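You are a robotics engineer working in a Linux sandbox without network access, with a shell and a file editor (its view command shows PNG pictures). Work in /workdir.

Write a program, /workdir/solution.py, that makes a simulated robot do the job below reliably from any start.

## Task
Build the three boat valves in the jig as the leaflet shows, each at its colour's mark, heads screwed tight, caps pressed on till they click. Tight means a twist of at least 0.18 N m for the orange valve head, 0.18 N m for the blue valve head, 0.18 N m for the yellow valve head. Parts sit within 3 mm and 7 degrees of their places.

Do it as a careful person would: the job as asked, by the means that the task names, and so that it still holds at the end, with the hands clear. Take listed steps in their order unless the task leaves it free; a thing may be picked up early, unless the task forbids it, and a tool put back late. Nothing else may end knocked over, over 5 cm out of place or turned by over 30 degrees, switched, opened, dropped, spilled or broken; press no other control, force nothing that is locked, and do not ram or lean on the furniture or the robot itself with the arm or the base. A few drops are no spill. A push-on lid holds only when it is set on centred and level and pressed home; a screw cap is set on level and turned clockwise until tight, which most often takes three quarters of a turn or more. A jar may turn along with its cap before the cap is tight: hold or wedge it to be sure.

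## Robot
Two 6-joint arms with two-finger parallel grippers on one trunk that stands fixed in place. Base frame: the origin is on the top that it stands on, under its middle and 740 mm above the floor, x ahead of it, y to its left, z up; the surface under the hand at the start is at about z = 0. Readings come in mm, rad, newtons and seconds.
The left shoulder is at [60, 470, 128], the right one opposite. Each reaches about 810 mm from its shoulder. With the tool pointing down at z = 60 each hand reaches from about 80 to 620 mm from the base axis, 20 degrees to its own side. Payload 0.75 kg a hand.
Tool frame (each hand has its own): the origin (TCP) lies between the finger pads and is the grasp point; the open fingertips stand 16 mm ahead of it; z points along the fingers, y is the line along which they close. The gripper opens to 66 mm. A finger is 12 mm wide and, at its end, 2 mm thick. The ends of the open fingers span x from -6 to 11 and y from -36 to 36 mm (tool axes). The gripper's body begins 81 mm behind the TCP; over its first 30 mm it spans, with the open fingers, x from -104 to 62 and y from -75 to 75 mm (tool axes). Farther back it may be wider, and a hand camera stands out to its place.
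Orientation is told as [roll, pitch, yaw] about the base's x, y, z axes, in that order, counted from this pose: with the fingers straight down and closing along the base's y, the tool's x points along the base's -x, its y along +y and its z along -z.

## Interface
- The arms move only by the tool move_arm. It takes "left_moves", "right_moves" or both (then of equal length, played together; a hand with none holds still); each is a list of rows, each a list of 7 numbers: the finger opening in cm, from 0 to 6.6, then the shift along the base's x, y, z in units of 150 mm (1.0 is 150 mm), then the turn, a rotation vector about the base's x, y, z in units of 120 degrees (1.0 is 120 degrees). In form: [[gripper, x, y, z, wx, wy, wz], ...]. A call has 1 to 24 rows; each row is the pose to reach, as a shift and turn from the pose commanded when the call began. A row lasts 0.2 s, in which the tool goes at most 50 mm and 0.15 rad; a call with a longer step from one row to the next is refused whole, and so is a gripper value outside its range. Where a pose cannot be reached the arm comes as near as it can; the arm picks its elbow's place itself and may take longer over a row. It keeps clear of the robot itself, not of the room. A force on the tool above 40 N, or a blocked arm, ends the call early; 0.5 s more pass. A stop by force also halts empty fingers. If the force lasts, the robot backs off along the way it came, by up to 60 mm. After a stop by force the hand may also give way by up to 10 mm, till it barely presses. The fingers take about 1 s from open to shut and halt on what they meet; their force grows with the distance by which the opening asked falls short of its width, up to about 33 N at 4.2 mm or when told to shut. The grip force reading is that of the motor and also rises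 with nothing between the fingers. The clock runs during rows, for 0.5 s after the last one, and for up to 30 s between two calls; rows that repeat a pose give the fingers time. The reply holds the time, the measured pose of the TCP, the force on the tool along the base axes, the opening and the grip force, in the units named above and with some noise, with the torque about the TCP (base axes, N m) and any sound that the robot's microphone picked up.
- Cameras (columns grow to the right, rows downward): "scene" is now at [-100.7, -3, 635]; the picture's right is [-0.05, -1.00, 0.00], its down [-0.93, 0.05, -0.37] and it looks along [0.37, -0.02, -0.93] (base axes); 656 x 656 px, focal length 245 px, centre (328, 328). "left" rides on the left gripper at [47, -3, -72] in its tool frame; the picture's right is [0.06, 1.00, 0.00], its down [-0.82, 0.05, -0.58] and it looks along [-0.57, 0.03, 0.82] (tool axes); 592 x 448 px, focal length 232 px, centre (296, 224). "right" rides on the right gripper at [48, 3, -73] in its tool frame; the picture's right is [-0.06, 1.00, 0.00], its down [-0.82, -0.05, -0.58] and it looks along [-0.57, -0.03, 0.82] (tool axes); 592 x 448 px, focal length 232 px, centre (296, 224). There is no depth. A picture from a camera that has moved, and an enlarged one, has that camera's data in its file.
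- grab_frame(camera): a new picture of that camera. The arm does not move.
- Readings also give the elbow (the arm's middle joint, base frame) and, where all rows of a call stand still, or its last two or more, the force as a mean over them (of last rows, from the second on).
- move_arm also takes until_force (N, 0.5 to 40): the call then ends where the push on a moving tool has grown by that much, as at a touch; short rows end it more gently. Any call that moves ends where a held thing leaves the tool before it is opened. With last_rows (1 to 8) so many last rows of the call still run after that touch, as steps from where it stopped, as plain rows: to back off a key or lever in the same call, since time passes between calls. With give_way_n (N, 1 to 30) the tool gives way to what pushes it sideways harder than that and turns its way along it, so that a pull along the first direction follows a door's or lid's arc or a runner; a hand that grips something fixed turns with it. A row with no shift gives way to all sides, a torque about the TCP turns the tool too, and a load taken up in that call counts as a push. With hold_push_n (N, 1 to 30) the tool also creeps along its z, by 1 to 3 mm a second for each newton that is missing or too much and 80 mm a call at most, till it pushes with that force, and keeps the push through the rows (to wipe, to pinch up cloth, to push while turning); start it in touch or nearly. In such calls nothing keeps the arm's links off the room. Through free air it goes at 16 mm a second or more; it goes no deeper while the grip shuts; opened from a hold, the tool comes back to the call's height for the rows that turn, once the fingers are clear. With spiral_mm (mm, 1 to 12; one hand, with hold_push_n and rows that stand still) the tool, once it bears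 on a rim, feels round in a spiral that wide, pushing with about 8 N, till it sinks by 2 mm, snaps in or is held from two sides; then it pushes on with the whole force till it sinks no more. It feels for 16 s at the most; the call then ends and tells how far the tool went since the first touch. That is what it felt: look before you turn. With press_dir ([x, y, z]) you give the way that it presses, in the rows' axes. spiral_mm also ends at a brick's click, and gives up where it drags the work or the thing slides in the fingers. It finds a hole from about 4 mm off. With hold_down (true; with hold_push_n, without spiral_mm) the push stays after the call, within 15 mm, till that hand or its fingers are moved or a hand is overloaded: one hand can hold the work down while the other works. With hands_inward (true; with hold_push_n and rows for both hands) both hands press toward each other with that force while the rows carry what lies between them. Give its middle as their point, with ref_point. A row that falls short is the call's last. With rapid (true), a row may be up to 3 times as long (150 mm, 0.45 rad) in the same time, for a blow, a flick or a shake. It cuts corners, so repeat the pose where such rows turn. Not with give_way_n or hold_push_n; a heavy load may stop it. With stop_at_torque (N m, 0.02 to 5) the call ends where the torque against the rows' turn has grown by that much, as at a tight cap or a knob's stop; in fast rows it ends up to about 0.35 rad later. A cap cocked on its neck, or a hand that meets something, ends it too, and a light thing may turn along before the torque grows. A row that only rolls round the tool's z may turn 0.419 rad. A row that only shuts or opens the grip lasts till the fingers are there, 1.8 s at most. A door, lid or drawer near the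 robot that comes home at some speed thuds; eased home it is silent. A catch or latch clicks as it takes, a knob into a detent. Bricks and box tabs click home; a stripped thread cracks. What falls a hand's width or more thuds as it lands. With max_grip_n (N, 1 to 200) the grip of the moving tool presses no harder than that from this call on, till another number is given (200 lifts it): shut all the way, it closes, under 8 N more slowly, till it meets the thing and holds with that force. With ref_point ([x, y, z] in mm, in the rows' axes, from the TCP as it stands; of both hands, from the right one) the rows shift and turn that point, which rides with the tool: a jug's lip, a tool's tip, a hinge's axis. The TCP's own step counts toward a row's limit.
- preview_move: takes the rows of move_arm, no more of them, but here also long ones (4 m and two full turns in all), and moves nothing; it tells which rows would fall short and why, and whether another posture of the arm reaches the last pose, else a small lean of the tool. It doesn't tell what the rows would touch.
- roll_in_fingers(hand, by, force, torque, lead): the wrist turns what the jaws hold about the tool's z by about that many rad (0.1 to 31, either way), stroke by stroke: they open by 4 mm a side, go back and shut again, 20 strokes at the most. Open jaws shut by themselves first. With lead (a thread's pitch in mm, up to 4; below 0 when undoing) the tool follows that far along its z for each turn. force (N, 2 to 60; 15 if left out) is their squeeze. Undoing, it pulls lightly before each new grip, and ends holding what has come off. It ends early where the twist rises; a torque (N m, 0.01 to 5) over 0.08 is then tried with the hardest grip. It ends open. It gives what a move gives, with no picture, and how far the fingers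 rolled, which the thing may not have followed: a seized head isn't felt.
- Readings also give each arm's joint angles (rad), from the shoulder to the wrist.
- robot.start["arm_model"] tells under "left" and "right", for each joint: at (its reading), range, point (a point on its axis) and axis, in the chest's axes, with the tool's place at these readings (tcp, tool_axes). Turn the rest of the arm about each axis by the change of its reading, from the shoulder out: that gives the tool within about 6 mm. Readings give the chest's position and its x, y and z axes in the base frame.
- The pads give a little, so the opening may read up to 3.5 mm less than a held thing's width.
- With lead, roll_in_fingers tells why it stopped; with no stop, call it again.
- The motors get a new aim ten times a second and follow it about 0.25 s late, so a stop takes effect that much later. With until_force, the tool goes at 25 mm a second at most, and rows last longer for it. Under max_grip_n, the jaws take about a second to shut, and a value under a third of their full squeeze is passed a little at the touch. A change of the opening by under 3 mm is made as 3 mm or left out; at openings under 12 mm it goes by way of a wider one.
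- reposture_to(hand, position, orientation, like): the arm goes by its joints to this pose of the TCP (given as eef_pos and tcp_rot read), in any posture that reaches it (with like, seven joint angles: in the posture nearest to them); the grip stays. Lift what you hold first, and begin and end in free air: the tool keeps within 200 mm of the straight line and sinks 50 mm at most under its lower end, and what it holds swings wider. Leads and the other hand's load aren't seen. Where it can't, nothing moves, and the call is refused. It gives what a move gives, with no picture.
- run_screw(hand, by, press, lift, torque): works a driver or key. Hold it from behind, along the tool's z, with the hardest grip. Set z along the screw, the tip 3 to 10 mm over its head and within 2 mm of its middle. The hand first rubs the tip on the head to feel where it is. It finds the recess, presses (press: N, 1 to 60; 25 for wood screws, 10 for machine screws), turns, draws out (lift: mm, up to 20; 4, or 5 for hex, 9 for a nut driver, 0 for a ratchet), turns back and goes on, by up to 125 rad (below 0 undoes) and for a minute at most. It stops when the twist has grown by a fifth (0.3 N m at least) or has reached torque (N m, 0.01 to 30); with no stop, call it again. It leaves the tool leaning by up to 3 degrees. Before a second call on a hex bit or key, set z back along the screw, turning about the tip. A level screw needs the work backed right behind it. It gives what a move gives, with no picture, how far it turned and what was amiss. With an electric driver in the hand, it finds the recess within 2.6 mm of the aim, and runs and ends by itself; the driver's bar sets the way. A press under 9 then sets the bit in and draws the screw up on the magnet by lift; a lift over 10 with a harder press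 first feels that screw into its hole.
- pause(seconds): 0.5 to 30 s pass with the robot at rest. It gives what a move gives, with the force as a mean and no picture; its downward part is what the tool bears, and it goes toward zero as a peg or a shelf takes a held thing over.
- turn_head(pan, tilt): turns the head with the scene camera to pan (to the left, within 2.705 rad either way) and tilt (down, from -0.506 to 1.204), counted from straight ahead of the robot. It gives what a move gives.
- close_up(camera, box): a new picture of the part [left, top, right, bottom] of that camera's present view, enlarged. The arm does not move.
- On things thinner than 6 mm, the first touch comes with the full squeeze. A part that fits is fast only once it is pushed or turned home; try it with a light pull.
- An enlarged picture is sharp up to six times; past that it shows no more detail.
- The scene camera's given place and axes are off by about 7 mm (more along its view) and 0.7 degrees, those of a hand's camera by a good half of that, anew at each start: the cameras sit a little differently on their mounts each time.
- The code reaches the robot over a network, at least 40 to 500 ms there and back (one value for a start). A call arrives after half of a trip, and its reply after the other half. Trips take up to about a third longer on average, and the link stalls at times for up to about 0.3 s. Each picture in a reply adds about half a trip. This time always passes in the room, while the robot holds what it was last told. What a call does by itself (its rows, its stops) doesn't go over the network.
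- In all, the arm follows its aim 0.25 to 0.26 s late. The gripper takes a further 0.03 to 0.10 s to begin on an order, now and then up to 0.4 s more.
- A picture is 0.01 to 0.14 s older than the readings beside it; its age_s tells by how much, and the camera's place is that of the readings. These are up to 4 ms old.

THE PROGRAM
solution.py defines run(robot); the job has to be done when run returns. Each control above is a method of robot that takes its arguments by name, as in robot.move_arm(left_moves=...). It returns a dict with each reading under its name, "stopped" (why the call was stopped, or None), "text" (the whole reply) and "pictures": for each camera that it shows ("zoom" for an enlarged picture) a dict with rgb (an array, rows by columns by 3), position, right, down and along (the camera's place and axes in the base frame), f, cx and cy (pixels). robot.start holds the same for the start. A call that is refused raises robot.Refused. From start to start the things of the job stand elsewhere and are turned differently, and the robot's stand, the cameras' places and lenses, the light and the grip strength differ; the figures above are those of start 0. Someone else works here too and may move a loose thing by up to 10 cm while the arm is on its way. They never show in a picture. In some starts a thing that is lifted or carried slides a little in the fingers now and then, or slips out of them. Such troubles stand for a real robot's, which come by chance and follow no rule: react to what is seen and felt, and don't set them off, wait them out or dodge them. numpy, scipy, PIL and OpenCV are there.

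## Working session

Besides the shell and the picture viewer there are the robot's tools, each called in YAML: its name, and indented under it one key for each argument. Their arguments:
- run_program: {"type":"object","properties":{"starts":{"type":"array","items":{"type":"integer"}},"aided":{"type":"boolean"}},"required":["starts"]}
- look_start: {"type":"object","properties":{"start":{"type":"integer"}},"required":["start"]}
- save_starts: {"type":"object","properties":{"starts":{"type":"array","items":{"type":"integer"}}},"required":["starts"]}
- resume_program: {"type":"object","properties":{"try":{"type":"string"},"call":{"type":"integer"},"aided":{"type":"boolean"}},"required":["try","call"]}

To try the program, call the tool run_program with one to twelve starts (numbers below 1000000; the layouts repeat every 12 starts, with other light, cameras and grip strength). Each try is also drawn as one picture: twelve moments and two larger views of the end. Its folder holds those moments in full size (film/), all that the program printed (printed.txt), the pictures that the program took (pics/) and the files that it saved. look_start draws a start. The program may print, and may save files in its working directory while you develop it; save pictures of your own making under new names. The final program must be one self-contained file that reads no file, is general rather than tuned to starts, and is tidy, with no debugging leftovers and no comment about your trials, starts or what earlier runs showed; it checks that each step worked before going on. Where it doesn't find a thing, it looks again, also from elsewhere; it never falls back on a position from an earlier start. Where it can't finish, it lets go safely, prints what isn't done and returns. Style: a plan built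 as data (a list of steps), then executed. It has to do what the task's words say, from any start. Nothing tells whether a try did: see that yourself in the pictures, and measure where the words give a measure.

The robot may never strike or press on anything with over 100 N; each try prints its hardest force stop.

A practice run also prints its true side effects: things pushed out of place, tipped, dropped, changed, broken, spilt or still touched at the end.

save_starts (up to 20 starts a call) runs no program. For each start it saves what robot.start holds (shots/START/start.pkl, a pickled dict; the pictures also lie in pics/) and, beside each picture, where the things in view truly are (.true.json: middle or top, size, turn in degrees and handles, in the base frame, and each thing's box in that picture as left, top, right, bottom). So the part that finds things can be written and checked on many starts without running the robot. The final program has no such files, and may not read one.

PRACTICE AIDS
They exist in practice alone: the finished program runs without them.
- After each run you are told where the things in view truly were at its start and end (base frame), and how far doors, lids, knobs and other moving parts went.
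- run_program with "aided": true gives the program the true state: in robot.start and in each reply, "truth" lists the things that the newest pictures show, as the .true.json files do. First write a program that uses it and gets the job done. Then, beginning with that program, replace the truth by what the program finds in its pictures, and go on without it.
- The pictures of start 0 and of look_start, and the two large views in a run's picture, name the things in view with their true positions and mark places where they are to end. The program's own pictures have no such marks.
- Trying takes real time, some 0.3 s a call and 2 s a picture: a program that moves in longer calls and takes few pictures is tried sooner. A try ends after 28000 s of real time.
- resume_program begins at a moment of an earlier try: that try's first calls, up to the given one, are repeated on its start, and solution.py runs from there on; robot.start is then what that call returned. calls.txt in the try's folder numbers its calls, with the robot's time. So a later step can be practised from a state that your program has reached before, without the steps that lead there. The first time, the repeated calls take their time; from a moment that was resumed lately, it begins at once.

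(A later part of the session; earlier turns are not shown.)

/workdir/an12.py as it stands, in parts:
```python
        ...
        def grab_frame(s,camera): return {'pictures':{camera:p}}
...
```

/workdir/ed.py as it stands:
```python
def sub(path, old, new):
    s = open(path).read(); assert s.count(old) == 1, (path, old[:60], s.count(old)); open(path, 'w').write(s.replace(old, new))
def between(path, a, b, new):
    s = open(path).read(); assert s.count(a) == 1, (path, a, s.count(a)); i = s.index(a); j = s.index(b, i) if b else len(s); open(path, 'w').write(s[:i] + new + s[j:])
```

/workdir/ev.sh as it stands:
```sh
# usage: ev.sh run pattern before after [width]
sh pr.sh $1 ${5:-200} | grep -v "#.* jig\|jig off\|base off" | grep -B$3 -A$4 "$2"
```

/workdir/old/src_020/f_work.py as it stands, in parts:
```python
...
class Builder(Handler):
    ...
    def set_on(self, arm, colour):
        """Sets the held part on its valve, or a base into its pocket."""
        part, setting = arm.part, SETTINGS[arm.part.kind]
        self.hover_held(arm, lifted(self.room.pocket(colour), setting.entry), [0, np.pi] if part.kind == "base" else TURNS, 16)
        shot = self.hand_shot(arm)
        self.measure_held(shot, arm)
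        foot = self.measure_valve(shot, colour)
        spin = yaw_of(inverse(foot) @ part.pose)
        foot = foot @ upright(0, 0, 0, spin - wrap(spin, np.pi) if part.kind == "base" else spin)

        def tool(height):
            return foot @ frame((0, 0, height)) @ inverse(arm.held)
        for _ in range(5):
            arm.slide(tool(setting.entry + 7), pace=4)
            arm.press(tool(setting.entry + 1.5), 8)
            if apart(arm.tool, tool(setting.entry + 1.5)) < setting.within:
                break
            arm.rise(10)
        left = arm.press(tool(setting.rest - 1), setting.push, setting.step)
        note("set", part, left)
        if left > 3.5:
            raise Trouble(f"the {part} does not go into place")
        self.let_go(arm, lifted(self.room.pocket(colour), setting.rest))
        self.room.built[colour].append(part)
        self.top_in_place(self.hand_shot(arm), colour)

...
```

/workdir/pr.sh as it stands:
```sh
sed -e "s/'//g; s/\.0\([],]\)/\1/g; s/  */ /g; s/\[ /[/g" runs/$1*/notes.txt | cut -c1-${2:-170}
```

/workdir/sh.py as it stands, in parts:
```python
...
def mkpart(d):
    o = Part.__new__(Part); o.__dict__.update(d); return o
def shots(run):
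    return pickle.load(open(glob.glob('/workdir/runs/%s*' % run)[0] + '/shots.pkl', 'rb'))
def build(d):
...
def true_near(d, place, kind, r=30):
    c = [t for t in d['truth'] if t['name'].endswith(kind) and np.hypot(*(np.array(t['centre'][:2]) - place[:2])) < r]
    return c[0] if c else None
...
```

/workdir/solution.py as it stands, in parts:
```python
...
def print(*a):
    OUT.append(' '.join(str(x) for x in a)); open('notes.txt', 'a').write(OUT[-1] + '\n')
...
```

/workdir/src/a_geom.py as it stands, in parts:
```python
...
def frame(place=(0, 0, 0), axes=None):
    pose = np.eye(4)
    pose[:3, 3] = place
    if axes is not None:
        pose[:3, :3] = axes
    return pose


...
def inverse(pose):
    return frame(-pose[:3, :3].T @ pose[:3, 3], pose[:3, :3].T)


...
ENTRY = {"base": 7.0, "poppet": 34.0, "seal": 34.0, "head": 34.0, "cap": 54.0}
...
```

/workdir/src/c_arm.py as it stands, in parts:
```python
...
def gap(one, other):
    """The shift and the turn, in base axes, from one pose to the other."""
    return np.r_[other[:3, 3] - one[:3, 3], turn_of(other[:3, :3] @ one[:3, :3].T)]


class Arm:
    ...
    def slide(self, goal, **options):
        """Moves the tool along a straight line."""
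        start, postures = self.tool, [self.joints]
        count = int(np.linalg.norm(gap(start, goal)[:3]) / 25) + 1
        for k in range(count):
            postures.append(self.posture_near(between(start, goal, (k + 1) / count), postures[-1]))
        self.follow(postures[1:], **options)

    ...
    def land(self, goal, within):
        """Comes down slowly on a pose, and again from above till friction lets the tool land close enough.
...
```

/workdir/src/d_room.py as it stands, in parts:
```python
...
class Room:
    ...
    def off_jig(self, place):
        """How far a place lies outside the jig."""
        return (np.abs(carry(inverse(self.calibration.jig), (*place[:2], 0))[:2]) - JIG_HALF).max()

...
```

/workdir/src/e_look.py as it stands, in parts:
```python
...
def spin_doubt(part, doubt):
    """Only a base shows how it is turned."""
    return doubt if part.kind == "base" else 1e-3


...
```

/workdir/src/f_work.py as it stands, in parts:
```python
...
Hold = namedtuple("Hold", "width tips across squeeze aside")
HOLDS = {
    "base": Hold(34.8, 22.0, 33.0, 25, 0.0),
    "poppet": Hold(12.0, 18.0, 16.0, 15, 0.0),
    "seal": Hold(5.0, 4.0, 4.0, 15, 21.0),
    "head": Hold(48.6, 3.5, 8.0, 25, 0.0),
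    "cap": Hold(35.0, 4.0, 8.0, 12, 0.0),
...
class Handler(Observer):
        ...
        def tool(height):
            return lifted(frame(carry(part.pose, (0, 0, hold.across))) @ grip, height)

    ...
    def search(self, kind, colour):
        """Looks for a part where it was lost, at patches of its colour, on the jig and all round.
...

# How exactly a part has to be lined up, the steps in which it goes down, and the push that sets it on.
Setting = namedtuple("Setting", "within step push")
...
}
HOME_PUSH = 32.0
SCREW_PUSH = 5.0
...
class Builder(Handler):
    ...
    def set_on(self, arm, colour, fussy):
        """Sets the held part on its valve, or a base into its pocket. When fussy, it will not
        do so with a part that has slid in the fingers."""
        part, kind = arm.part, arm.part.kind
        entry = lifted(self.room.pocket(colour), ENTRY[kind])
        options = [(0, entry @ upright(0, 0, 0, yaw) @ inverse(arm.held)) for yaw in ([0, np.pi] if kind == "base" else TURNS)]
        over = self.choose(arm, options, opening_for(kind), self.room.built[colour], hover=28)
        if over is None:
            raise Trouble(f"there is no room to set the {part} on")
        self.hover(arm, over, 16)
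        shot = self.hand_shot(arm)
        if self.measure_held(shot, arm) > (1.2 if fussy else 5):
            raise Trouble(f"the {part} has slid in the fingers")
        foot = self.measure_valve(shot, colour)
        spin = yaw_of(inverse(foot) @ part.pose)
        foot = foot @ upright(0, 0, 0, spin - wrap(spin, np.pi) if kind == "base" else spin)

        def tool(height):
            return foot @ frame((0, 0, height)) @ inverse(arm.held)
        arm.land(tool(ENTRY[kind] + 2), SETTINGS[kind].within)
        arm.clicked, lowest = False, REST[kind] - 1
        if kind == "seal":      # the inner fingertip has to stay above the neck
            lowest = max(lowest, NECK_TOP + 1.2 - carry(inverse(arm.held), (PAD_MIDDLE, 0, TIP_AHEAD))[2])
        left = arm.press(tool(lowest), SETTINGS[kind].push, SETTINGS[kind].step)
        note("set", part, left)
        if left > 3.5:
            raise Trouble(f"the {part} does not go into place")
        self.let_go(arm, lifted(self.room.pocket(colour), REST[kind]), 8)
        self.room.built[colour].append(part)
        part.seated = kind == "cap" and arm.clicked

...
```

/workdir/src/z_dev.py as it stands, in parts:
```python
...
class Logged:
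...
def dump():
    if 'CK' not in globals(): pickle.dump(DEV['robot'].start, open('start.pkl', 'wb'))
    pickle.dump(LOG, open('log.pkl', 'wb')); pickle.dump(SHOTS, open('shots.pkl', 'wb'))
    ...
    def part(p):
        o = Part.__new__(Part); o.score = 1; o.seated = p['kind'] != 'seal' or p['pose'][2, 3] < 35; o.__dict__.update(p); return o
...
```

run_program:
  starts: [24,31]
  aided: true

```text
start 24: the program ran to its end; ended at 1712 s after 1299 calls; force stops 0; side effects: none; picture: runs/030_start24/film.png
truly, at the start (base frame, mm): orange valve base middle [385.0, 188.0, 17.0], turned -25.0 degrees; white poppet middle [172.0, 328.0, 13.0], turned 159.0 degrees; black seal middle [459.0, 332.0, 4.0], turned -30.0 degrees; blue valve base middle [271.0, 82.0, 17.0], turned -100.0 degrees; white poppet middle [537.0, 220.0, 13.0], turned -67.0 degrees; black seal middle [183.0, -89.0, 4.0], turned 14.0 degrees; yellow valve base middle [321.0, 298.0, 17.0], turned -136.0 degrees; white poppet middle [357.0, -106.0, 13.0], turned 150.0 degrees; black seal middle [446.0, 32.0, 4.0], turned 75.0 degrees; orange valve head middle [374.0, -223.0, 14.0], turned 15.0 degrees; orange dust cap middle [185.0, -406.0, 8.0], turned -57.0 degrees; blue valve head middle [95.0, -220.0, 14.0], turned -54.0 degrees; blue dust cap middle [365.0, -407.0, 8.0], turned 79.0 degrees; yellow valve head middle [416.0, -337.0, 14.0], turned 126.0 degrees; yellow dust cap middle [286.0, -435.0, 8.0], turned -5.0 degrees; leaflet middle [626.0, -37.0, 133.0], turned -87.0 degrees
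truly, at the end (base frame, mm): orange valve base middle [270.0, -6.0, 30.0], turned -90.0 degrees; black seal middle [269.0, -196.0, 35.0], turned -117.0 degrees; blue valve base middle [270.0, -101.0, 30.0], turned -90.0 degrees; black seal middle [269.0, -6.0, 35.0], turned 72.0 degrees; yellow valve base middle [269.0, -196.0, 30.0], turned 90.0 degrees; black seal middle [270.0, -101.0, 35.0], turned 95.0 degrees; orange valve head middle [270.0, -6.0, 53.0], turned 41.0 degrees; orange dust cap middle [270.0, -6.0, 63.0], turned -26.0 degrees; blue valve head middle [270.0, -101.0, 53.0], turned -74.0 degrees; blue dust cap middle [270.0, -101.0, 63.0], turned 130.0 degrees; yellow valve head middle [269.0, -196.0, 53.0], turned 149.0 degrees; yellow dust cap middle [269.0, -196.0, 63.0], turned 39.0 degrees
The yellow valve's base, attempt 1: the yellow base is not where it was
The yellow valve's base, attempt 2: the fingers missed the yellow base
The blue valve's seal, attempt 1: the right hand was stopped: stopped in row 10 (right hand): the held thing left the tool; the commanded pose is now  undone [] calls 1299 real 1725

start 31: the program ran to its end; ended at 1855 s after 1336 calls; force stops 0; side effects: none; picture: runs/030_start31/film.png
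truly, at the start (base frame, mm): orange valve base middle [465.0, 202.0, 17.0], turned 104.0 degrees; white poppet middle [394.0, 267.0, 13.0], turned 176.0 degrees; black seal middle [590.0, 259.0, 4.0], turned -115.0 degrees; blue valve base middle [151.0, -105.0, 17.0], turned 109.0 degrees; white poppet middle [428.0, -89.0, 13.0], turned -126.0 degrees; black seal middle [169.0, 337.0, 4.0], turned -160.0 degrees; yellow valve base middle [197.0, 187.0, 17.0], turned -59.0 degrees; white poppet middle [295.0, 113.0, 13.0], turned 125.0 degrees; black seal middle [374.0, 89.0, 4.0], turned -24.0 degrees; orange valve head middle [404.0, -208.0, 14.0], turned -113.0 degrees; orange dust cap middle [245.0, -441.0, 8.0], turned 107.0 degrees; blue valve head middle [157.0, -220.0, 14.0], turned 117.0 degrees; blue dust cap middle [261.0, -560.0, 8.0], turned 130.0 degrees; yellow valve head middle [350.0, -335.0, 14.0], turned -7.0 degrees; yellow dust cap middle [129.0, -307.0, 8.0], turned 101.0 degrees; leaflet middle [609.0, -76.0, 133.0], turned -90.0 degrees
truly, at the end (base frame, mm): orange valve base middle [271.0, -6.0, 30.0], turned 90.0 degrees; white poppet middle [269.0, -196.0, 46.0], turned 89.0 degrees; black seal middle [270.0, -196.0, 35.0], turned -66.0 degrees; blue valve base middle [270.0, -101.0, 30.0], turned 90.0 degrees; yellow valve base middle [269.0, -196.0, 30.0], turned -90.0 degrees; orange valve head middle [271.0, -6.0, 53.0], turned -87.0 degrees; orange dust cap middle [271.0, -6.0, 63.0], turned 156.0 degrees; blue valve head middle [270.0, -101.0, 53.0], turned 96.0 degrees; blue dust cap middle [270.0, -101.0, 63.0], turned -139.0 degrees; yellow valve head middle [269.0, -196.0, 53.0], turned 2.0 degrees; yellow dust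 cap middle [269.0, -196.0, 63.0], turned 86.0 degrees
The blue valve's head, attempt 1: the blue head has slid in the fingers
The blue valve's head, attempt 2: the right hand was stopped: stopped in row 4 (right hand): the held thing left the tool; the commanded pose is now t undone [] calls 1336 real 1850
```

```bash
cd /workdir && cat > probe.py <<'EOF'
def run(robot):
    s = robot.start
    print(s.get('right_eef_pos'), s.get('right_tcp_rot'), s.get('right_grip_width'), s.get('right_contact_force'))
    r = robot.grab_frame(camera='right')
    print([(t['name'], t['centre'], t['tilt'], t['foot_top_z']) for t in r['truth'] if t['name'].startswith('blue valve')])
EOF
cp probe.py solution.py
```

```text
(no output)
```

resume_program:
  try: "029_start31"
  call: 976
  aided: true

```text
start 31: the program ran to its end; ended at 1317 s after 1 calls; force stops 0; side effects: boat head blue is still touched; picture: runs/031_start31/film.png
truly, at the start (base frame, mm): orange valve base middle [465.0, 202.0, 17.0], turned 104.0 degrees; white poppet middle [394.0, 267.0, 13.0], turned 176.0 degrees; black seal middle [590.0, 259.0, 4.0], turned -115.0 degrees; blue valve base middle [151.0, -105.0, 17.0], turned 109.0 degrees; white poppet middle [428.0, -89.0, 13.0], turned -126.0 degrees; black seal middle [169.0, 337.0, 4.0], turned -160.0 degrees; yellow valve base middle [197.0, 187.0, 17.0], turned -59.0 degrees; white poppet middle [295.0, 113.0, 13.0], turned 125.0 degrees; black seal middle [374.0, 89.0, 4.0], turned -24.0 degrees; orange valve head middle [404.0, -208.0, 14.0], turned -113.0 degrees; orange dust cap middle [245.0, -441.0, 8.0], turned 107.0 degrees; blue valve head middle [157.0, -220.0, 14.0], turned 117.0 degrees; blue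 dust cap middle [261.0, -560.0, 8.0], turned 130.0 degrees; yellow valve head middle [350.0, -335.0, 14.0], turned -7.0 degrees; yellow dust cap middle [129.0, -307.0, 8.0], turned 101.0 degrees; leaflet middle [609.0, -76.0, 133.0], turned -90.0 degrees
truly, at the end (base frame, mm): orange valve base middle [271.0, -5.0, 30.0], turned 89.0 degrees; white poppet middle [269.0, -196.0, 46.0], turned 101.0 degrees; black seal middle [269.0, -196.0, 35.0], turned -58.0 degrees; blue valve base middle [270.0, -100.0, 34.0], turned 91.0 degrees; white poppet middle [271.0, -5.0, 46.0], turned -141.0 degrees; black seal middle [269.0, -100.0, 39.0], turned 177.0 degrees; yellow valve base middle [269.0, -196.0, 30.0], turned -90.0 degrees; white poppet middle [270.0, -99.0, 50.0], turned 133.0 degrees; black seal middle [270.0, -5.0, 35.0], turned -41.0 degrees; orange valve head middle [271.0, -5.0, 53.0], turned -91.0 degrees; orange dust cap middle [245.0, -441.0, 8.0], turned 107.0 degrees; blue valve head middle [270.0, -101.0, 63.0], turned 100.0 degrees; blue dust cap middle [261.0, -560.0, 8.0], turned 130.0 degrees; yellow valve head middle [350.0, -335.0, 14.0], turned -7.0 degrees; yellow dust cap middle [129.0, -307.0, 8.0], turned 101.0 degrees; leaflet middle [609.0, -76.0, 133.0], turned -90.0 degrees
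[270.0, -101.0, 70.4] [0.019, -0.003, 1.033] 47.7 [2.0, -0.2, 3.2]
[('blue valve base', [270.0, -100.0, 34.0], 2, [15.0, 53.0]), ('blue valve head', [270.0, -101.0, 63.0], 2, [48.0, 78.0])]
```

```bash
cd /workdir && for r in 030_start24 030_start31 026_start1 026_start2 026_start3; do sh ev.sh $r "set .* head" 6 0 190 | grep -v "^--" | grep "press\|set \|held change" | cut -c1-190; done 2>/dev/null | head -70
```

```text
[799] press 1.6/0/-1/0.3 -0.6/0/-2/0.9
[812] press 3.8/0/-1/0.8 3.7/0/-3/0.9 3.8/0/-3/0.7 3.8/0/-3/0.3 3.9/0/-2/0.1 4.0/0/-2/0.1 3.6/0/-2/0.5 3.7/0/-2/0.6 3.2/0/-1/0.9 0.8/0/-1/0.3 -1.6/0/-0/1.5
[825] press 7.3/0/-2/0.5 6.4/0/-3/1.7 6.6/0/-0/1.3 6.6/0/-2/1.2 6.3/0/-2/0.2 5.3/0/-2/1.3 3.7/0/-1/1.3 3.8/0/-0/1.5 3.5/0/-0/1.2 0.5/0/0/1.0 0.2/0/-0/1.1
[832] press 5.4/0/-1/1.4 3.0/0/-2/0.7 1.8/0/-1/0.8 0.5/0/-1/0.7 -2.1/0/-0/0.8
[845] press 7.7/0/-2/0.3 7.7/0/-2/1.3 8.6/0/-3/0.2 8.7/0/-2/0.4 5.3/0/-1/0.6 5.2/0/-1/0.7 3.8/0/-4/0.4 3.2/0/-0/1.7 1.9/0/-2/0.8 1.6/0/-1/0.8 -0.5/0/-0/1.3
[851] press 4.1/0/-0/0.7 3.3/0/0/1.0 2.1/0/-1/0.4 1.2/0/-2/0.6 0.7/0/-1/0.5 -0.3/0/6/0.8
[851] set orange head -0.26228349650513394
[929] held change [0.12 0.07 -0.1 0.01 -0.11 -0. ] 47.9
[934] press 1.0/0/-1/0.7 0.8/0/1/0.5 0.7/0/-1/0.5 0.4/0/0/0.3
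[941] press 4.6/0/-0/1.0 4.1/0/0/1.0 2.5/0/-0/0.5 1.3/0/-1/0.5 1.1/1/3/0.5 1.1/2/3/0.5 0.9/3/9/0.8
[942] set blue head 0.855944143692497
[1027] held change [0.09 0.11 0.27 -0.12 0.38 0. ] 48.1
[1030] press 2.7/0/0/0.9 0.2/0/-1/0.5
[1034] press 3.2/0/-1/0.7 3.0/0/-1/0.7 1.1/0/-2/0.9 0.4/0/-3/0.3
[1034] set yellow head 0.3681829935840142
[805] held change [0.28 0.05 -0.45 -0.16 0.08 -0. ] 47.7
[808] press 2.9/0/-2/1.0 -0.3/0/-1/1.5
[824] press 5.2/0/-2/0.9 2.5/0/-2/0.2 0.5/0/-1/0.9 0.8/0/-3/1.0 2.1/0/-3/0.3 2.3/0/-2/0.5 3.2/0/-2/0.3 1.3/0/0/0.5 1.2/0/-3/0.5 1.0/0/-2/0.6 0.8/0/-1/0.7 0.8/0/-2/1.0 0.5/0/-1/1.3 -0.1/0/-2/
[834] press 1.9/0/-2/1.5 1.9/0/-2/1.1 1.5/0/-1/1.1 1.0/0/0/0.8 0.9/0/1/0.8 0.9/0/2/0.7 0.9/0/2/0.8 0.8/1/5/0.8 0.7/2/6/0.7 0.8/3/3/0.7
[835] set orange head 0.7576976890522218
[982] held change [-0. 0.12 0.77 -0.21 0.06 0. ] 47.7
[986] press 3.3/0/-1/0.7 2.2/0/-1/0.2 -2.4/0/-2/1.0
[993] press 4.8/0/-2/0.7 4.4/0/0/0.6 3.4/0/-1/0.9 2.2/0/0/0.7 -0.3/0/-1/0.3
[1001] press 4.1/0/-1/0.5 2.3/0/1/0.6 2.2/0/1/0.3 2.1/0/0/0.1 1.9/0/2/0.6 1.8/1/2/0.7 1.8/3/5/0.8 1.8/4/4/0.8
[1002] set blue head 1.7768791117006941
[1086] held change [0.08 -0.04 0.14 0.1 0.36 -0. ] 47.7
[1090] press 3.2/0/-1/0.5 1.2/0/-0/1.1 0.3/0/1/0.4
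[1095] press 3.3/0/-0/0.3 2.8/0/-1/0.6 2.5/0/-0/0.1 2.2/0/-0/0.6 0.2/0/-0/0.4
[1095] set yellow head 0.21820311225644673
[750] held change [0.15 -0.12 -0.15 0.12 0.15 -0. ] 47.4
[754] press 3.1/0/-1/1.2 1.2/0/0/0.9 -0.5/0/-0/0.9
[766] press 6.9/0/-2/0.7 7.0/0/-2/1.1 6.9/0/-1/0.9 6.8/0/-2/0.6 6.2/0/-1/0.2 4.6/0/-1/0.2 3.7/0/-2/0.2 2.9/0/-1/0.3 1.5/0/-0/0.3 -2.4/0/-1/1.3
[777] press 6.2/0/-1/0.5 5.8/0/-2/1.0 5.9/0/-2/0.8 6.0/0/-0/1.1 4.8/0/-1/0.3 4.0/0/-1/0.6 3.2/0/0/0.3 1.9/0/0/0.3 -0.3/0/-0/0.5
[783] press 4.5/0/0/0.4 2.5/0/0/0.2 1.0/0/-2/0.5 0.5/0/0/0.5 0.5/1/4/0.5 0.3/2/6/0.4
[784] set orange head 0.27084750715250294
[859] held change [-0.01 -0.11 0.26 -0.14 0.11 -0. ] 47.4
[869] press 3.9/0/-2/0.5 3.2/0/-2/1.2 3.3/0/-2/1.2 3.5/0/-2/0.7 3.9/0/-3/0.4 4.5/0/-2/0.9 4.0/0/-2/1.0 1.0/0/-2/0.1 -0.3/0/-0/0.2
[877] press 4.3/0/-2/0.2 4.2/0/-2/0.1 3.5/0/0/0.4 2.9/0/-2/1.0 2.6/0/-0/1.0 2.3/0/-0/0.8 1.3/0/2/0.9 1.2/1/8/0.8
[877] set blue head 1.1891477807430206
[952] held change [0.2 0.1 -0.56 -0.22 0.21 -0. ] 48.3
[956] press 3.6/0/0/0.4 2.0/0/-0/1.2 -0.5/0/-0/1.3
[960] press 1.3/0/0/1.8 0.2/0/0/0.3
[966] press 3.9/0/-2/0.2 3.4/0/-0/0.1 2.4/0/2/0.3 2.2/1/3/0.4 2.1/2/3/0.4 1.9/3/6/0.7
[967] set yellow head 1.8650994376184826
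```

```bash
cd /workdir && grep -H "left the tool\|has slid" runs/02[0-6]*/notes.txt runs/030*/notes.txt runs/029*/printed.txt 2>/dev/null | grep -v "STOPPED\|TEXT" | sed 's/runs.//; s/.notes.txt//; s/.printed.txt//; s/the commanded.*//; s/hand was stopped: stopped//' | cut -c1-130; sh ev.sh 030_start24 "left the tool; the commanded pose is now the measured one$" 9 0 170 | head -24
```

```text
026_start10:orange poppet: the left  in row 5 (left hand): the held thing left the tool; 
026_start11:blue seal: the left  in row 8 (left hand): the held thing left the tool; 
026_start11:orange head: the right  in row 3 (right hand): the held thing left the tool; 
026_start4:blue seal: the left  in row 20 (left hand): the held thing left the tool; 
026_start5:orange seal: the black seal has slid in the fingers
026_start5:blue seal: the black seal has slid in the fingers
026_start5:yellow head: the yellow head has slid in the fingers
026_start5:orange cap: the right  in row 3 (right hand): the held thing left the tool; 
030_start24:The blue valve's seal, attempt 1: the right  in row 10 (right hand): the held thing left the tool; 
030_start31:The blue valve's head, attempt 1: the blue head has slid in the fingers
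030_start31:The blue valve's head, attempt 2: the right  in row 4 (right hand): the held thing left the tool; 
029_start24:The blue valve's seal, attempt 1: the right  in row 17 (right hand): the held thing left the tool; 
029_start24:The blue valve's seal, attempt 2: the left  in row 7 (left hand): the held thing left the tool; 
029_start25:The blue valve's head, attempt 1: the blue head has slid in the fingers
029_start27:The yellow valve's cap, attempt 1: the yellow cap has slid in the fingers
029_start29:The yellow valve's seal, attempt 1: the right  in row 4 (right hand): the held thing left the tool; 
029_start31:The yellow valve's seal, attempt 1: the right  in row 3 (right hand): the held thing left the tool; 
029_start31:The orange valve's head, attempt 1: the orange head has slid in the fingers
029_start31:The yellow valve's head, attempt 1: the yellow head has slid in the fingers
[547] #94 0.82 black seal sup 1.00 n 112 [464.91 -269.97 0.51] yaw -0.1 tilt 2.2 TRUE [466, -265, 4] yaw 74.0 tilt 0 err [-0.94 -4.99 0.51]
[549] #95 0.81 black seal sup 0.94 n 105 [465.15 -269.82 0.73] yaw -0.1 tilt 1.7 TRUE [466, -265, 4] yaw 74.0 tilt 0 err [-0.73 -4.83 0.73]
[553] press 1.9/0/-2/1.9 1.6/0/0/2.2 -0.3/0/-2/0.4
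[555] gripped 5.2 13.5
[556] #96 held black seal sup 0.88 n 97 [465.86 -270.11 1.13] yaw -0.1 tilt 0.4 TRUE [467, -265, 4] yaw 72.0 tilt 0 err [-1.11 -5.11 1.13]
[556] held change [-0.53 -0.99 -0.69 0.17 0.39 -0. ] 5.2
[556] tips [-10.4 -17.11 3.28]
[558] preview 
[558] travel right 17 3
[559] STOPPED stopped in row 10 (right hand): the held thing left the tool; the commanded pose is now the measured one
[559] TEXT [stopped in row 10 (right hand): the held thing left the tool; the commanded pose is now the measured one]
The blue valves seal, attempt 1: the right hand was stopped: stopped in row 10 (right hand): the held thing left the tool; the commanded pose is now the measured one
```

```bash
cd /workdir && for r in 026_start5 030_start31; do sh ev.sh $r "has slid" 2 0 170; done; python3 - <<'EOF'
import glob,re,numpy as np
# all held changes larger than 0.9 mm at hover
for f in sorted(glob.glob('runs/02[3-6]*/notes.txt')+glob.glob('runs/030*/notes.txt')):
    L=open(f).read().split('\n')
    for i,l in enumerate(L):
        if 'held change' in l and 'tips' not in L[i+1] and 'gripped' not in L[i-2]:
            v=np.array(re.search(r'change \[(.*?)\]',l).group(1).split(),float)
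            if np.linalg.norm(v[:3])>0.95: print(f[5:17], re.search(r'held (\w+ \w+) sup (\S+)',L[i-1]).groups(), v[:3])
EOF
```

```text
[294] #67 held black seal sup 0.67 n 87 [266.54 97.11 60.35] yaw -15.6 tilt 0.2 TRUE [270, 96, 63] yaw 125.0 tilt 0 err [-3.45 1.12 1.35]
[294] held change [0.18 -0.42 1.45 0.24 0.01 -0. ] 5.3
orange seal: the black seal has slid in the fingers
--
[488] #92 held black seal sup 0.72 n 88 [264.59 3.07 60.31] yaw -45.3 tilt 0.8 TRUE [269, 3, 63] yaw -79.0 tilt 0 err [-4.36 0.06 1.31]
[488] held change [0.16 -0.51 1.64 0.28 -0.04 -0. ] 5.3
blue seal: the black seal has slid in the fingers
--
[957] #165 held yellow head sup 0.62 n 163 [263.41 -94.03 61.12] yaw -0.8 tilt 0.1 TRUE [269, -96, 74] yaw -80.0 tilt 1 err [-5.57 1.95 1.12]
[957] held change [0.4 -0.01 1.83 -0.09 -0.11 -0. ] 48.0
yellow head: the yellow head has slid in the fingers
[926] #151 held blue head sup 0.60 n 159 [269.47 -102.35 60.84] yaw -15.5 tilt 0.2 TRUE [271, -101, 73] yaw 100.0 tilt 0 err [-1.53 -1.29 1.84]
[926] held change [0.05 0.22 2.56 -0.04 -0.01 0. ] 47.7
The blue valves head, attempt 1: the blue head has slid in the fingers
024_start3/n ('white poppet', '0.88') [ 1.05  0.06 -0.08]
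026_start10/ ('white poppet', '0.92') [ 0.95  0.13 -0.23]
026_start5/n ('black seal', '0.67') [ 0.18 -0.42  1.45]
026_start5/n ('black seal', '0.72') [ 0.16 -0.51  1.64]
026_start5/n ('yellow head', '0.62') [ 0.4  -0.01  1.83]
026_start8/n ('blue cap', '0.71') [ 0.3  -0.02 -1.08]
026_start9/n ('white poppet', '0.89') [0.96 0.1  0.15]
030_start31/ ('blue head', '0.60') [0.05 0.22 2.56]
```

```bash
cd /workdir && cat sh.py lying.py ck.py devlib.py | head -90; ls runs | tr '\n' ' '
```

```text
"""Offline access to the hand shots of a run."""
import pickle, glob, sys, numpy as np, cv2
src = ''.join(open(f).read() for f in sorted(glob.glob('/workdir/src/[a-f]_*.py')))
exec(src, globals())
np.set_printoptions(precision=2, suppress=True, linewidth=200)
VERBOSE = []
def note(*a):
    if VERBOSE: print(*a)
def trace(tag, shot, fit, pieces=None):
    if VERBOSE: print('   ', tag, 'sup %.2f n %d' % (fit.support, fit.count), fit.pose[:3, 3], 'tilt %.1f' % (tilt_of(fit.pose) / DEG))
def stack(near): return ''
def mkpart(d):
    o = Part.__new__(Part); o.__dict__.update(d); return o
def shots(run):
    return pickle.load(open(glob.glob('/workdir/runs/%s*' % run)[0] + '/shots.pkl', 'rb'))
def build(d):
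    pic = dict(d['pic'], rgb=cv2.imdecode(d['png'], 1))
    shot = Shot(pic, lambda: d['camera'], d['balance'])
    for loop in finger_outlines(d['width']): shot.block(shot.project(loop, d['tool']))
    B = Builder.__new__(Builder)
    class C: jig = d['jig']
    B.calibration = C; B.room = Room.__new__(Room); B.room.calibration = C; B.room.pocket_of = d['pocket_of']
    B.room.loose = [mkpart(p) for p in d['loose']]; B.room.built = {c: [mkpart(p) for p in v] for c, v in d['built'].items()}
    B.room.posts = [(60, 470, 125, 25), (60, -470, 125, 25), (0, 0, 50, 30)]; B.room.leaflet = None; B.room.rail = 700
    return shot, B
def true_near(d, place, kind, r=30):
    c = [t for t in d['truth'] if t['name'].endswith(kind) and np.hypot(*(np.array(t['centre'][:2]) - place[:2])) < r]
    return c[0] if c else None
def draw(shot, things, box=None, zoom=2):
    im = np.clip(255 * (shot.rgb / 255) ** 0.7 * (0.7 + 0.3 * shot.clear[..., None]), 0, 255).astype(np.uint8)
    im = cv2.resize(im, None, fx=zoom, fy=zoom, interpolation=cv2.INTER_CUBIC)
    for pieces, pose, colour in things:
        for p in shot.project(shot.edges(pieces, pose).points, pose) * zoom:
            if abs(p).max() < 5000: cv2.circle(im, (int(p[0] * 16 - 8), int(p[1] * 16 - 8)), 18, colour, -1, cv2.LINE_AA, 4)
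    if box is not None:
        c, h = box; c = np.clip(np.array(c), h, shot.size - h); im = im[int(c[1] - h) * zoom:int(c[1] - h) * zoom + 2 * h * zoom, int(c[0] - h) * zoom:int(c[0] - h) * zoom + 2 * h * zoom]
    return np.ascontiguousarray(im)
def sheet(ims, cols, name='/workdir/pics/m.png'):
    ims = list(ims)
    while len(ims) % cols: ims.append(ims[0] * 0)
    cv2.imwrite(name, np.vstack([np.hstack(ims[i:i + cols]) for i in range(0, len(ims), cols)])[..., ::-1])
"""Dataset of examine events: pairs of hand shots with the part sought."""
from sh import *
import re
def events(runs):
    out = []
    for run in runs:
        S = {s['n']: s for s in shots(run)}; step = None
        for l in open(glob.glob('/workdir/runs/%s*' % run)[0] + '/notes.txt'):
            m = re.match(r"\[(\d+)\] ===== (\w+) (\w+)", l)
            if m: step = m.group(2), m.group(3)
            m = re.match(r"\[(\d+)\] lying ", l)
            if m:
                n = int(m.group(1)); kind = step[0]; colour = {'poppet': 'white', 'seal': 'black'}.get(kind, step[1])
                a, b = S[max(k for k in S if k < n)], S[n]
                near = carry(b['tool'], (40, -30, 101))
                T = [t for t in b['truth'] or [] if t['name'].startswith(colour) and t['name'].endswith(kind) and np.hypot(*(np.array(t['centre'][:2]) - near[:2])) < 90]
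                seat = 13 + SEAT[kind] + HEIGHT[kind] / 2
                T = [t for t in T if not (abs(t['centre'][2] - seat) < 2 and t['tilt'] in (0, 180))]
                out.append(dict(run=run, n=n, kind=kind, colour=colour, shots=(a, b), near=near, true=T[0] if T else None))
    return out
if __name__ == '__main__':
    E = events(['028_start%d' % s for s in (12, 13, 14, 15, 16, 19, 20, 22)]); seen = set(); ims = []
    print(len(E), sum(e['true'] is not None for e in E))
    for e in E:
        t = e['true']
        if t is None or (e['run'], tuple(t['centre'])) in seen: continue
        seen.add((e['run'], tuple(t['centre']))); shot, _ = build(e['shots'][0])
        p = shot.project(np.array(t['centre'], float)).astype(int)
        im = cv2.getRectSubPix(np.clip(255 * (cv2.imdecode(e['shots'][0]['png'], 1) / 255) ** 0.75, 0, 255).astype(np.uint8), (130, 130), (float(p[0]), float(p[1])))
        im = cv2.resize(im, (234, 234), interpolation=cv2.INTER_CUBIC)[..., ::-1].copy()
        cv2.putText(im, '%s/%d %s z%d t%d' % (e['run'][9:], e['n'], e['kind'][:4], t['centre'][2], t['tilt']), (2, 12), 0, 0.42, (255, 255, 255), 1); ims.append(im)
    ims += [ims[0] * 0] * (-len(ims) % 6)
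    cv2.imwrite('/tmp/a.png', np.vstack([np.hstack(ims[i:i + 6]) for i in range(0, len(ims), 6)]))
import glob, base64, builtins, os
exec(''.join(open(f).read() for f in sorted(glob.glob('src/[a-f]_*.py')) + ['src/z_dev.py']))
print = builtins.print
def note(*a): pass
class Fake:
    start = {}; Refused = KeyError
def load(run, n):
    global CK
    CK = base64.b64encode(open('runs/%s/ck_%d.pkl' % (run, n), 'rb').read())
    return restore(Logged(Fake()))
def cks(run): return sorted(int(f.split('_')[-1][:-4]) for f in glob.glob('runs/%s/ck_*.pkl' % run))
import numpy as np, pickle, time
from scipy.spatial.transform import Rotation as Rot
np.set_printoptions(precision=2,suppress=True,linewidth=170)
LOG=[]
def rec(tag,r,**kw):
002_start1 003_start1 004_start1 005_start1 006_start1 007_start1 008_start1 009_start1 010_start1 011_start1 012_start1 013_start1 014_start1 015_start1 016_start1 017_start1 018_start1 019_start1 020_start0 020_start2 021_start2 022_start2 023_start2 024_start3 025_start0 025_start1 025_start2 025_start3 026_start10 026_start11 026_start4 026_start5 026_start6 026_start7 026_start8 026_start9 027_start4 028_start12 028_start13 028_start14 028_start15 028_start16 028_start19 028_start20 028_start22 029_start24 029_start25 029_start26 029_start27 029_start28 029_start29 029_start30 029_start31 030_start24 030_start31 031_start31 
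```

```bash
cd /workdir && cat > t_slide.py <<'EOF'
from sh import *
import os
rows=[]
for run in sorted(os.path.basename(r) for r in glob.glob('runs/026*')+glob.glob('runs/030*')):
    if not os.path.exists('runs/%s/shots.pkl'%run): continue
    for d in shots(run):
        if not d['part'] or d['tool'][2,3]<45: continue
        shot,B=build(d); part=mkpart(d['part'])
        if B.room.off_jig((d['tool']@d['held'])[:3,3])>0: continue
        res=[]
        for dz in (0,2.5,5):
            g=d['tool']@frame((0,0,dz))@d['held']
            fit=shot.fit(part.pieces,g,[2,2,1.0,0.008,0.008,spin_doubt(part,0.06)],(10,6,4,2,2))
            res.append((fit.support,gap(d['held'],inverse(d['tool'])@fit.pose)[:3],fit.pose))
        t=true_near(d,res[0][2][:3,3],part.kind)
        rows.append((run,d['n'],part.kind,res,t))
pickle.dump(rows,open('/tmp/slide.pkl','wb'))
for kind in HOLDS:
    R=[r for r in rows if r[2]==kind]
    S=np.array([[x[0] for x in r[3]] for r in R]); print(kind,len(R),'support q10',np.quantile(S,0.1,axis=0),'median',np.median(S,axis=0))
    for r in R:
        s=[x[0] for x in r[3]]
        if max(s[1:])>s[0]+0.02 or s[0]<0.72: print('  ',r[0],r[1],[(round(x[0],2),x[1]) for x in r[3]])
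EOF
python3 t_slide.py
```

```text
base 32 support q10 [0.7  0.7  0.66] median [0.78 0.77 0.76]
   026_start11 150 [(0.72, array([ 0.02, -0.03, -0.21])), (0.72, array([-0.01, -0.06,  0.04])), (0.71, array([-0.02, -0.09,  0.3 ]))]
   026_start5 57 [(0.7, array([ 0.05,  0.06, -0.23])), (0.71, array([0.02, 0.08, 0.  ])), (0.66, array([0.  , 0.12, 0.27]))]
   026_start7 119 [(0.59, array([ 0.07, -0.02, -0.13])), (0.6, array([ 0.05, -0.  ,  0.11])), (0.59, array([0.03, 0.01, 0.29]))]
   026_start7 166 [(0.62, array([ 0.11,  0.02, -0.18])), (0.59, array([ 0.08, -0.02,  0.15])), (0.57, array([ 0.05, -0.05,  0.41]))]
   026_start7 223 [(0.71, array([ 0.07, -0.16, -0.16])), (0.7, array([ 0.04, -0.18,  0.14])), (0.65, array([-0.01, -0.21,  0.39]))]
   026_start8 120 [(0.68, array([-0.08, -0.06,  0.01])), (0.7, array([-0.09, -0.09,  0.17])), (0.67, array([-0.12, -0.11,  0.43]))]
   030_start24 162 [(0.71, array([-0.05, -0.06, -0.05])), (0.73, array([-0.06, -0.07,  0.13])), (0.72, array([-0.07, -0.08,  0.32]))]
   030_start31 186 [(0.86, array([ 0.18, -0.11, -0.35])), (0.88, array([ 0.14, -0.12, -0.1 ])), (0.84, array([ 0.12, -0.14,  0.17]))]
poppet 29 support q10 [0.8  0.69 0.6 ] median [0.89 0.8  0.69]
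   026_start11 339 [(0.94, array([0.08, 0.03, 0.25])), (0.97, array([-0.36, -0.02,  1.51])), (0.78, array([-1.21,  0.  ,  4.49]))]
   026_start5 259 [(0.92, array([ 0.56, -0.03,  0.45])), (0.97, array([ 0.04, -0.15,  2.12])), (0.89, array([-0.58, -0.24,  4.13]))]
   026_start9 311 [(0.92, array([ 0.08, -0.05,  0.13])), (0.95, array([-0.4 , -0.08,  1.55])), (0.76, array([-1.21, -0.22,  4.44]))]
seal 28 support q10 [0.81 0.82 0.65] median [0.87 0.88 0.73]
   026_start11 516 [(0.88, array([-0.1 ,  0.02,  0.11])), (0.91, array([-0.18,  0.12,  0.47])), (0.75, array([-0.47,  0.4 ,  1.89]))]
   026_start11 656 [(0.82, array([-0.02, -0.01,  0.06])), (0.85, array([-0.18,  0.01,  0.75])), (0.67, array([-0.48,  0.3 ,  2.25]))]
   026_start5 294 [(0.81, array([ 0.02, -0.15,  2.52])), (0.83, array([-0.08, -0.05,  2.91])), (0.86, array([-0.17,  0.04,  3.28]))]
   026_start5 340 [(0.89, array([-0.15, -0.01,  0.02])), (0.92, array([-0.24,  0.08,  0.41])), (0.67, array([-0.7 ,  0.63,  2.4 ]))]
   026_start5 488 [(0.82, array([-0.04, -0.17,  2.73])), (0.86, array([-0.12, -0.06,  3.14])), (0.85, array([-0.25,  0.05,  3.63]))]
   026_start5 524 [(0.84, array([ 0.01, -0.01, -0.08])), (0.86, array([-0.07,  0.08,  0.3 ])), (0.7, array([-0.43,  0.4 ,  1.75]))]
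   026_start5 645 [(0.87, array([ 0.04, -0.01, -0.14])), (0.9, array([-0.05,  0.05,  0.2 ])), (0.8, array([-0.41,  0.35,  1.86]))]
   026_start6 332 [(0.86, array([ 0.02, -0.01, -0.07])), (0.93, array([-0.1 ,  0.11,  0.42])), (0.77, array([-0.51,  0.47,  2.44]))]
   026_start6 396 [(0.82, array([-0.  , -0.07, -0.05])), (0.86, array([-0.1 ,  0.04,  0.38])), (0.62, array([-0.66,  0.66,  3.09]))]
   026_start8 364 [(0.89, array([-0.16,  0.  , -0.06])), (0.94, array([-0.28,  0.14,  0.45])), (0.69, array([-0.78,  0.63,  2.67]))]
   026_start9 356 [(0.89, array([ 0.14, -0.12, -0.18])), (0.91, array([ 0.06, -0.01,  0.17])), (0.73, array([-0.39,  0.58,  2.21]))]
   026_start9 610 [(0.94, array([-0.05, -0.03,  0.07])), (0.97, array([-0.17,  0.04,  0.53])), (0.73, array([-0.53,  0.28,  1.97]))]
   030_start24 624 [(0.82, array([ 0.08, -0.05, -0.13])), (0.9, array([ 0.01, -0.01,  0.16])), (0.75, array([-0.3 ,  0.16,  1.55]))]
   030_start24 735 [(0.89, array([-0.01, -0.02,  0.08])), (0.92, array([-0.07,  0.03,  0.34])), (0.8, array([-0.29,  0.16,  1.43]))]
head 26 support q10 [0.61 0.62 0.6 ] median [0.68 0.7  0.67]
   026_start11 859 [(0.71, array([-0.02, -0.12,  0.28])), (0.74, array([-0.08, -0.13,  0.5 ])), (0.7, array([-0.18, -0.17,  0.74]))]
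   026_start11 952 [(0.62, array([ 0.24,  0.08, -0.72])), (0.62, array([0.04, 0.06, 0.32])), (0.59, array([-0.13,  0.  ,  1.24]))]
   026_start5 728 [(0.63, array([ 0.14, -0.12, -0.37])), (0.68, array([ 0.02, -0.09,  0.28])), (0.63, array([-0.08, -0.05,  0.93]))]
   026_start5 856 [(0.64, array([ 0.16, -0.03, -0.17])), (0.65, array([ 0.08, -0.02,  0.18])), (0.59, array([-0.02, -0.02,  0.6 ]))]
   026_start5 957 [(0.68, array([0.32, 0.  , 2.08])), (0.75, array([ 0.09, -0.03,  3.04])), (0.69, array([-0.08, -0.07,  4.07]))]
   026_start5 992 [(0.7, array([0.07, 0.05, 0.26])), (0.7, array([0.01, 0.05, 0.46])), (0.7, array([-0.04,  0.02,  0.62]))]
   026_start6 752 [(0.62, array([ 0.27,  0.05, -0.15])), (0.64, array([0.19, 0.04, 0.24])), (0.61, array([0.1 , 0.06, 0.61]))]
   026_start6 866 [(0.58, array([ 0.27, -0.11,  0.02])), (0.62, array([ 0.12, -0.13,  0.67])), (0.62, array([ 0.02, -0.14,  1.08]))]
   026_start7 900 [(0.7, array([ 0.18,  0.01, -0.12])), (0.73, array([ 0.12, -0.05,  0.08])), (0.71, array([ 0.04, -0.08,  0.36]))]
   026_start7 1011 [(0.69, array([ 0.16, -0.06,  0.1 ])), (0.72, array([ 0.04, -0.07,  0.65])), (0.71, array([-0.04, -0.09,  1.05]))]
   026_start8 783 [(0.61, array([0.11, 0.02, 0.21])), (0.59, array([0.06, 0.01, 0.55])), (0.6, array([-0.07,  0.  ,  0.96]))]
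   026_start8 872 [(0.59, array([ 0.28,  0.22, -0.25])), (0.66, array([0.04, 0.11, 0.66])), (0.62, array([-0.18,  0.01,  1.31]))]
   026_start9 724 [(0.63, array([ 0.27, -0.15, -1.14])), (0.61, array([ 0.01, -0.08,  0.52])), (0.63, array([-0.05, -0.07,  0.76]))]
   026_start9 801 [(0.67, array([ 0.12, -0.04,  0.02])), (0.63, array([ 0.05, -0.05,  0.28])), (0.61, array([-0.02, -0.03,  0.59]))]
   026_start9 904 [(0.69, array([ 0.19,  0.01, -0.18])), (0.68, array([ 0.11, -0.  ,  0.19])), (0.66, array([ 0.02, -0.05,  0.41]))]
   030_start24 929 [(0.62, array([ 0.13,  0.08, -0.18])), (0.72, array([0.04, 0.09, 0.15])), (0.58, array([-0.1 ,  0.08,  0.88]))]
   030_start31 805 [(0.7, array([ 0.29,  0.06, -0.46])), (0.72, array([ 0.18,  0.04, -0.1 ])), (0.61, array([ 0.01, -0.01,  0.62]))]
   030_start31 926 [(0.64, array([-0.12,  0.22,  3.14])), (0.69, array([-0.23,  0.14,  3.56])), (0.72, array([-0.32,  0.05,  3.88]))]
   030_start31 982 [(0.66, array([-0.05,  0.09,  0.91])), (0.68, array([-0.11,  0.08,  1.16])), (0.65, array([-0.22,  0.02,  1.64]))]
cap 21 support q10 [0.68 0.64 0.51] median [0.78 0.78 0.71]
   026_start11 1181 [(0.71, array([-0.02,  0.02,  0.06])), (0.71, array([-0.24,  0.07,  0.96])), (0.62, array([-0.58, -0.06,  2.03]))]
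   026_start5 1118 [(0.68, array([ 0.01, -0.06, -0.09])), (0.66, array([-0.2 , -0.06,  0.39])), (0.51, array([-0.48, -0.07,  0.97]))]
   026_start5 1240 [(0.6, array([ 0.15, -0.05, -0.62])), (0.6, array([-0.23,  0.09,  0.12])), (0.24, array([-1.07,  0.45,  2.08]))]
   026_start5 1291 [(0.81, array([0.13, 0.14, 0.16])), (0.84, array([-0.06,  0.11,  0.58])), (0.78, array([-0.29,  0.02,  1.22]))]
   026_start6 1052 [(0.75, array([ 0.1 , -0.02, -0.21])), (0.78, array([-0.14, -0.01,  0.28])), (0.71, array([-0.44, -0.03,  0.97]))]
   026_start7 1118 [(0.73, array([-0.01, -0.14,  0.34])), (0.74, array([-0.16, -0.11,  0.63])), (0.76, array([-0.35, -0.06,  1.04]))]
   026_start7 1175 [(0.67, array([0.02, 0.02, 0.33])), (0.61, array([-0.25, -0.03,  0.84])), (0.58, array([-0.55,  0.08,  1.48]))]
   026_start8 971 [(0.7, array([ 0.38, -0.01, -1.26])), (0.7, array([ 0.16, -0.08, -0.67])), (0.43, array([-0.86, -0.25,  3.24]))]
   026_start9 1109 [(0.72, array([-0.  ,  0.02,  0.11])), (0.75, array([-0.25,  0.04,  0.66])), (0.55, array([-0.64, -0.05,  1.88]))]
```

```bash
cd /workdir && python3 - <<'EOF'
from ed import *
F='src/f_work.py'
sub(F,'"seal": Hold(5.0, 4.0, 4.0, 15, 21.0),','"seal": Hold(5.0, 2.5, 4.0, 15, 21.0),')
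between(F,'# How exactly a part has to be lined up','HOME_PUSH =','''# How far above its entry a part is lined up and how exactly, the steps in which it goes down, the push that
# sets it on, and how far short it may stop. A head catches on its thread at a touch, and would lift the base.
Setting = namedtuple("Setting", "above within step push short")
SETTINGS = {
    "base": Setting(2.0, 1.2, 2.0, 7, 3.5),
    "poppet": Setting(2.0, 1.1, 2.5, 6, 3.5),
    "seal": Setting(4.0, 0.8, 1.2, 5, 3.5),
    "head": Setting(6.0, 0.8, 1.2, 6, 10.0),
    "cap": Setting(2.0, 1.2, 2.5, 7, 3.5),
}
''')
sub(F,'part, kind = arm.part, arm.part.kind\n','part, kind, setting = arm.part, arm.part.kind, SETTINGS[arm.part.kind]\n')
sub(F,'arm.land(tool(ENTRY[kind] + 2), SETTINGS[kind].within)','arm.land(tool(ENTRY[kind] + setting.above), setting.within)')
sub(F,'SETTINGS[kind].push, SETTINGS[kind].step)','setting.push, setting.step)')
sub(F,'        if left > 3.5:\n','        if left > setting.short:\n')
EOF
time python3 lying.py
```

```text
335 158
real	0m2.464s
user	0m1.829s
sys	0m0.607s
```

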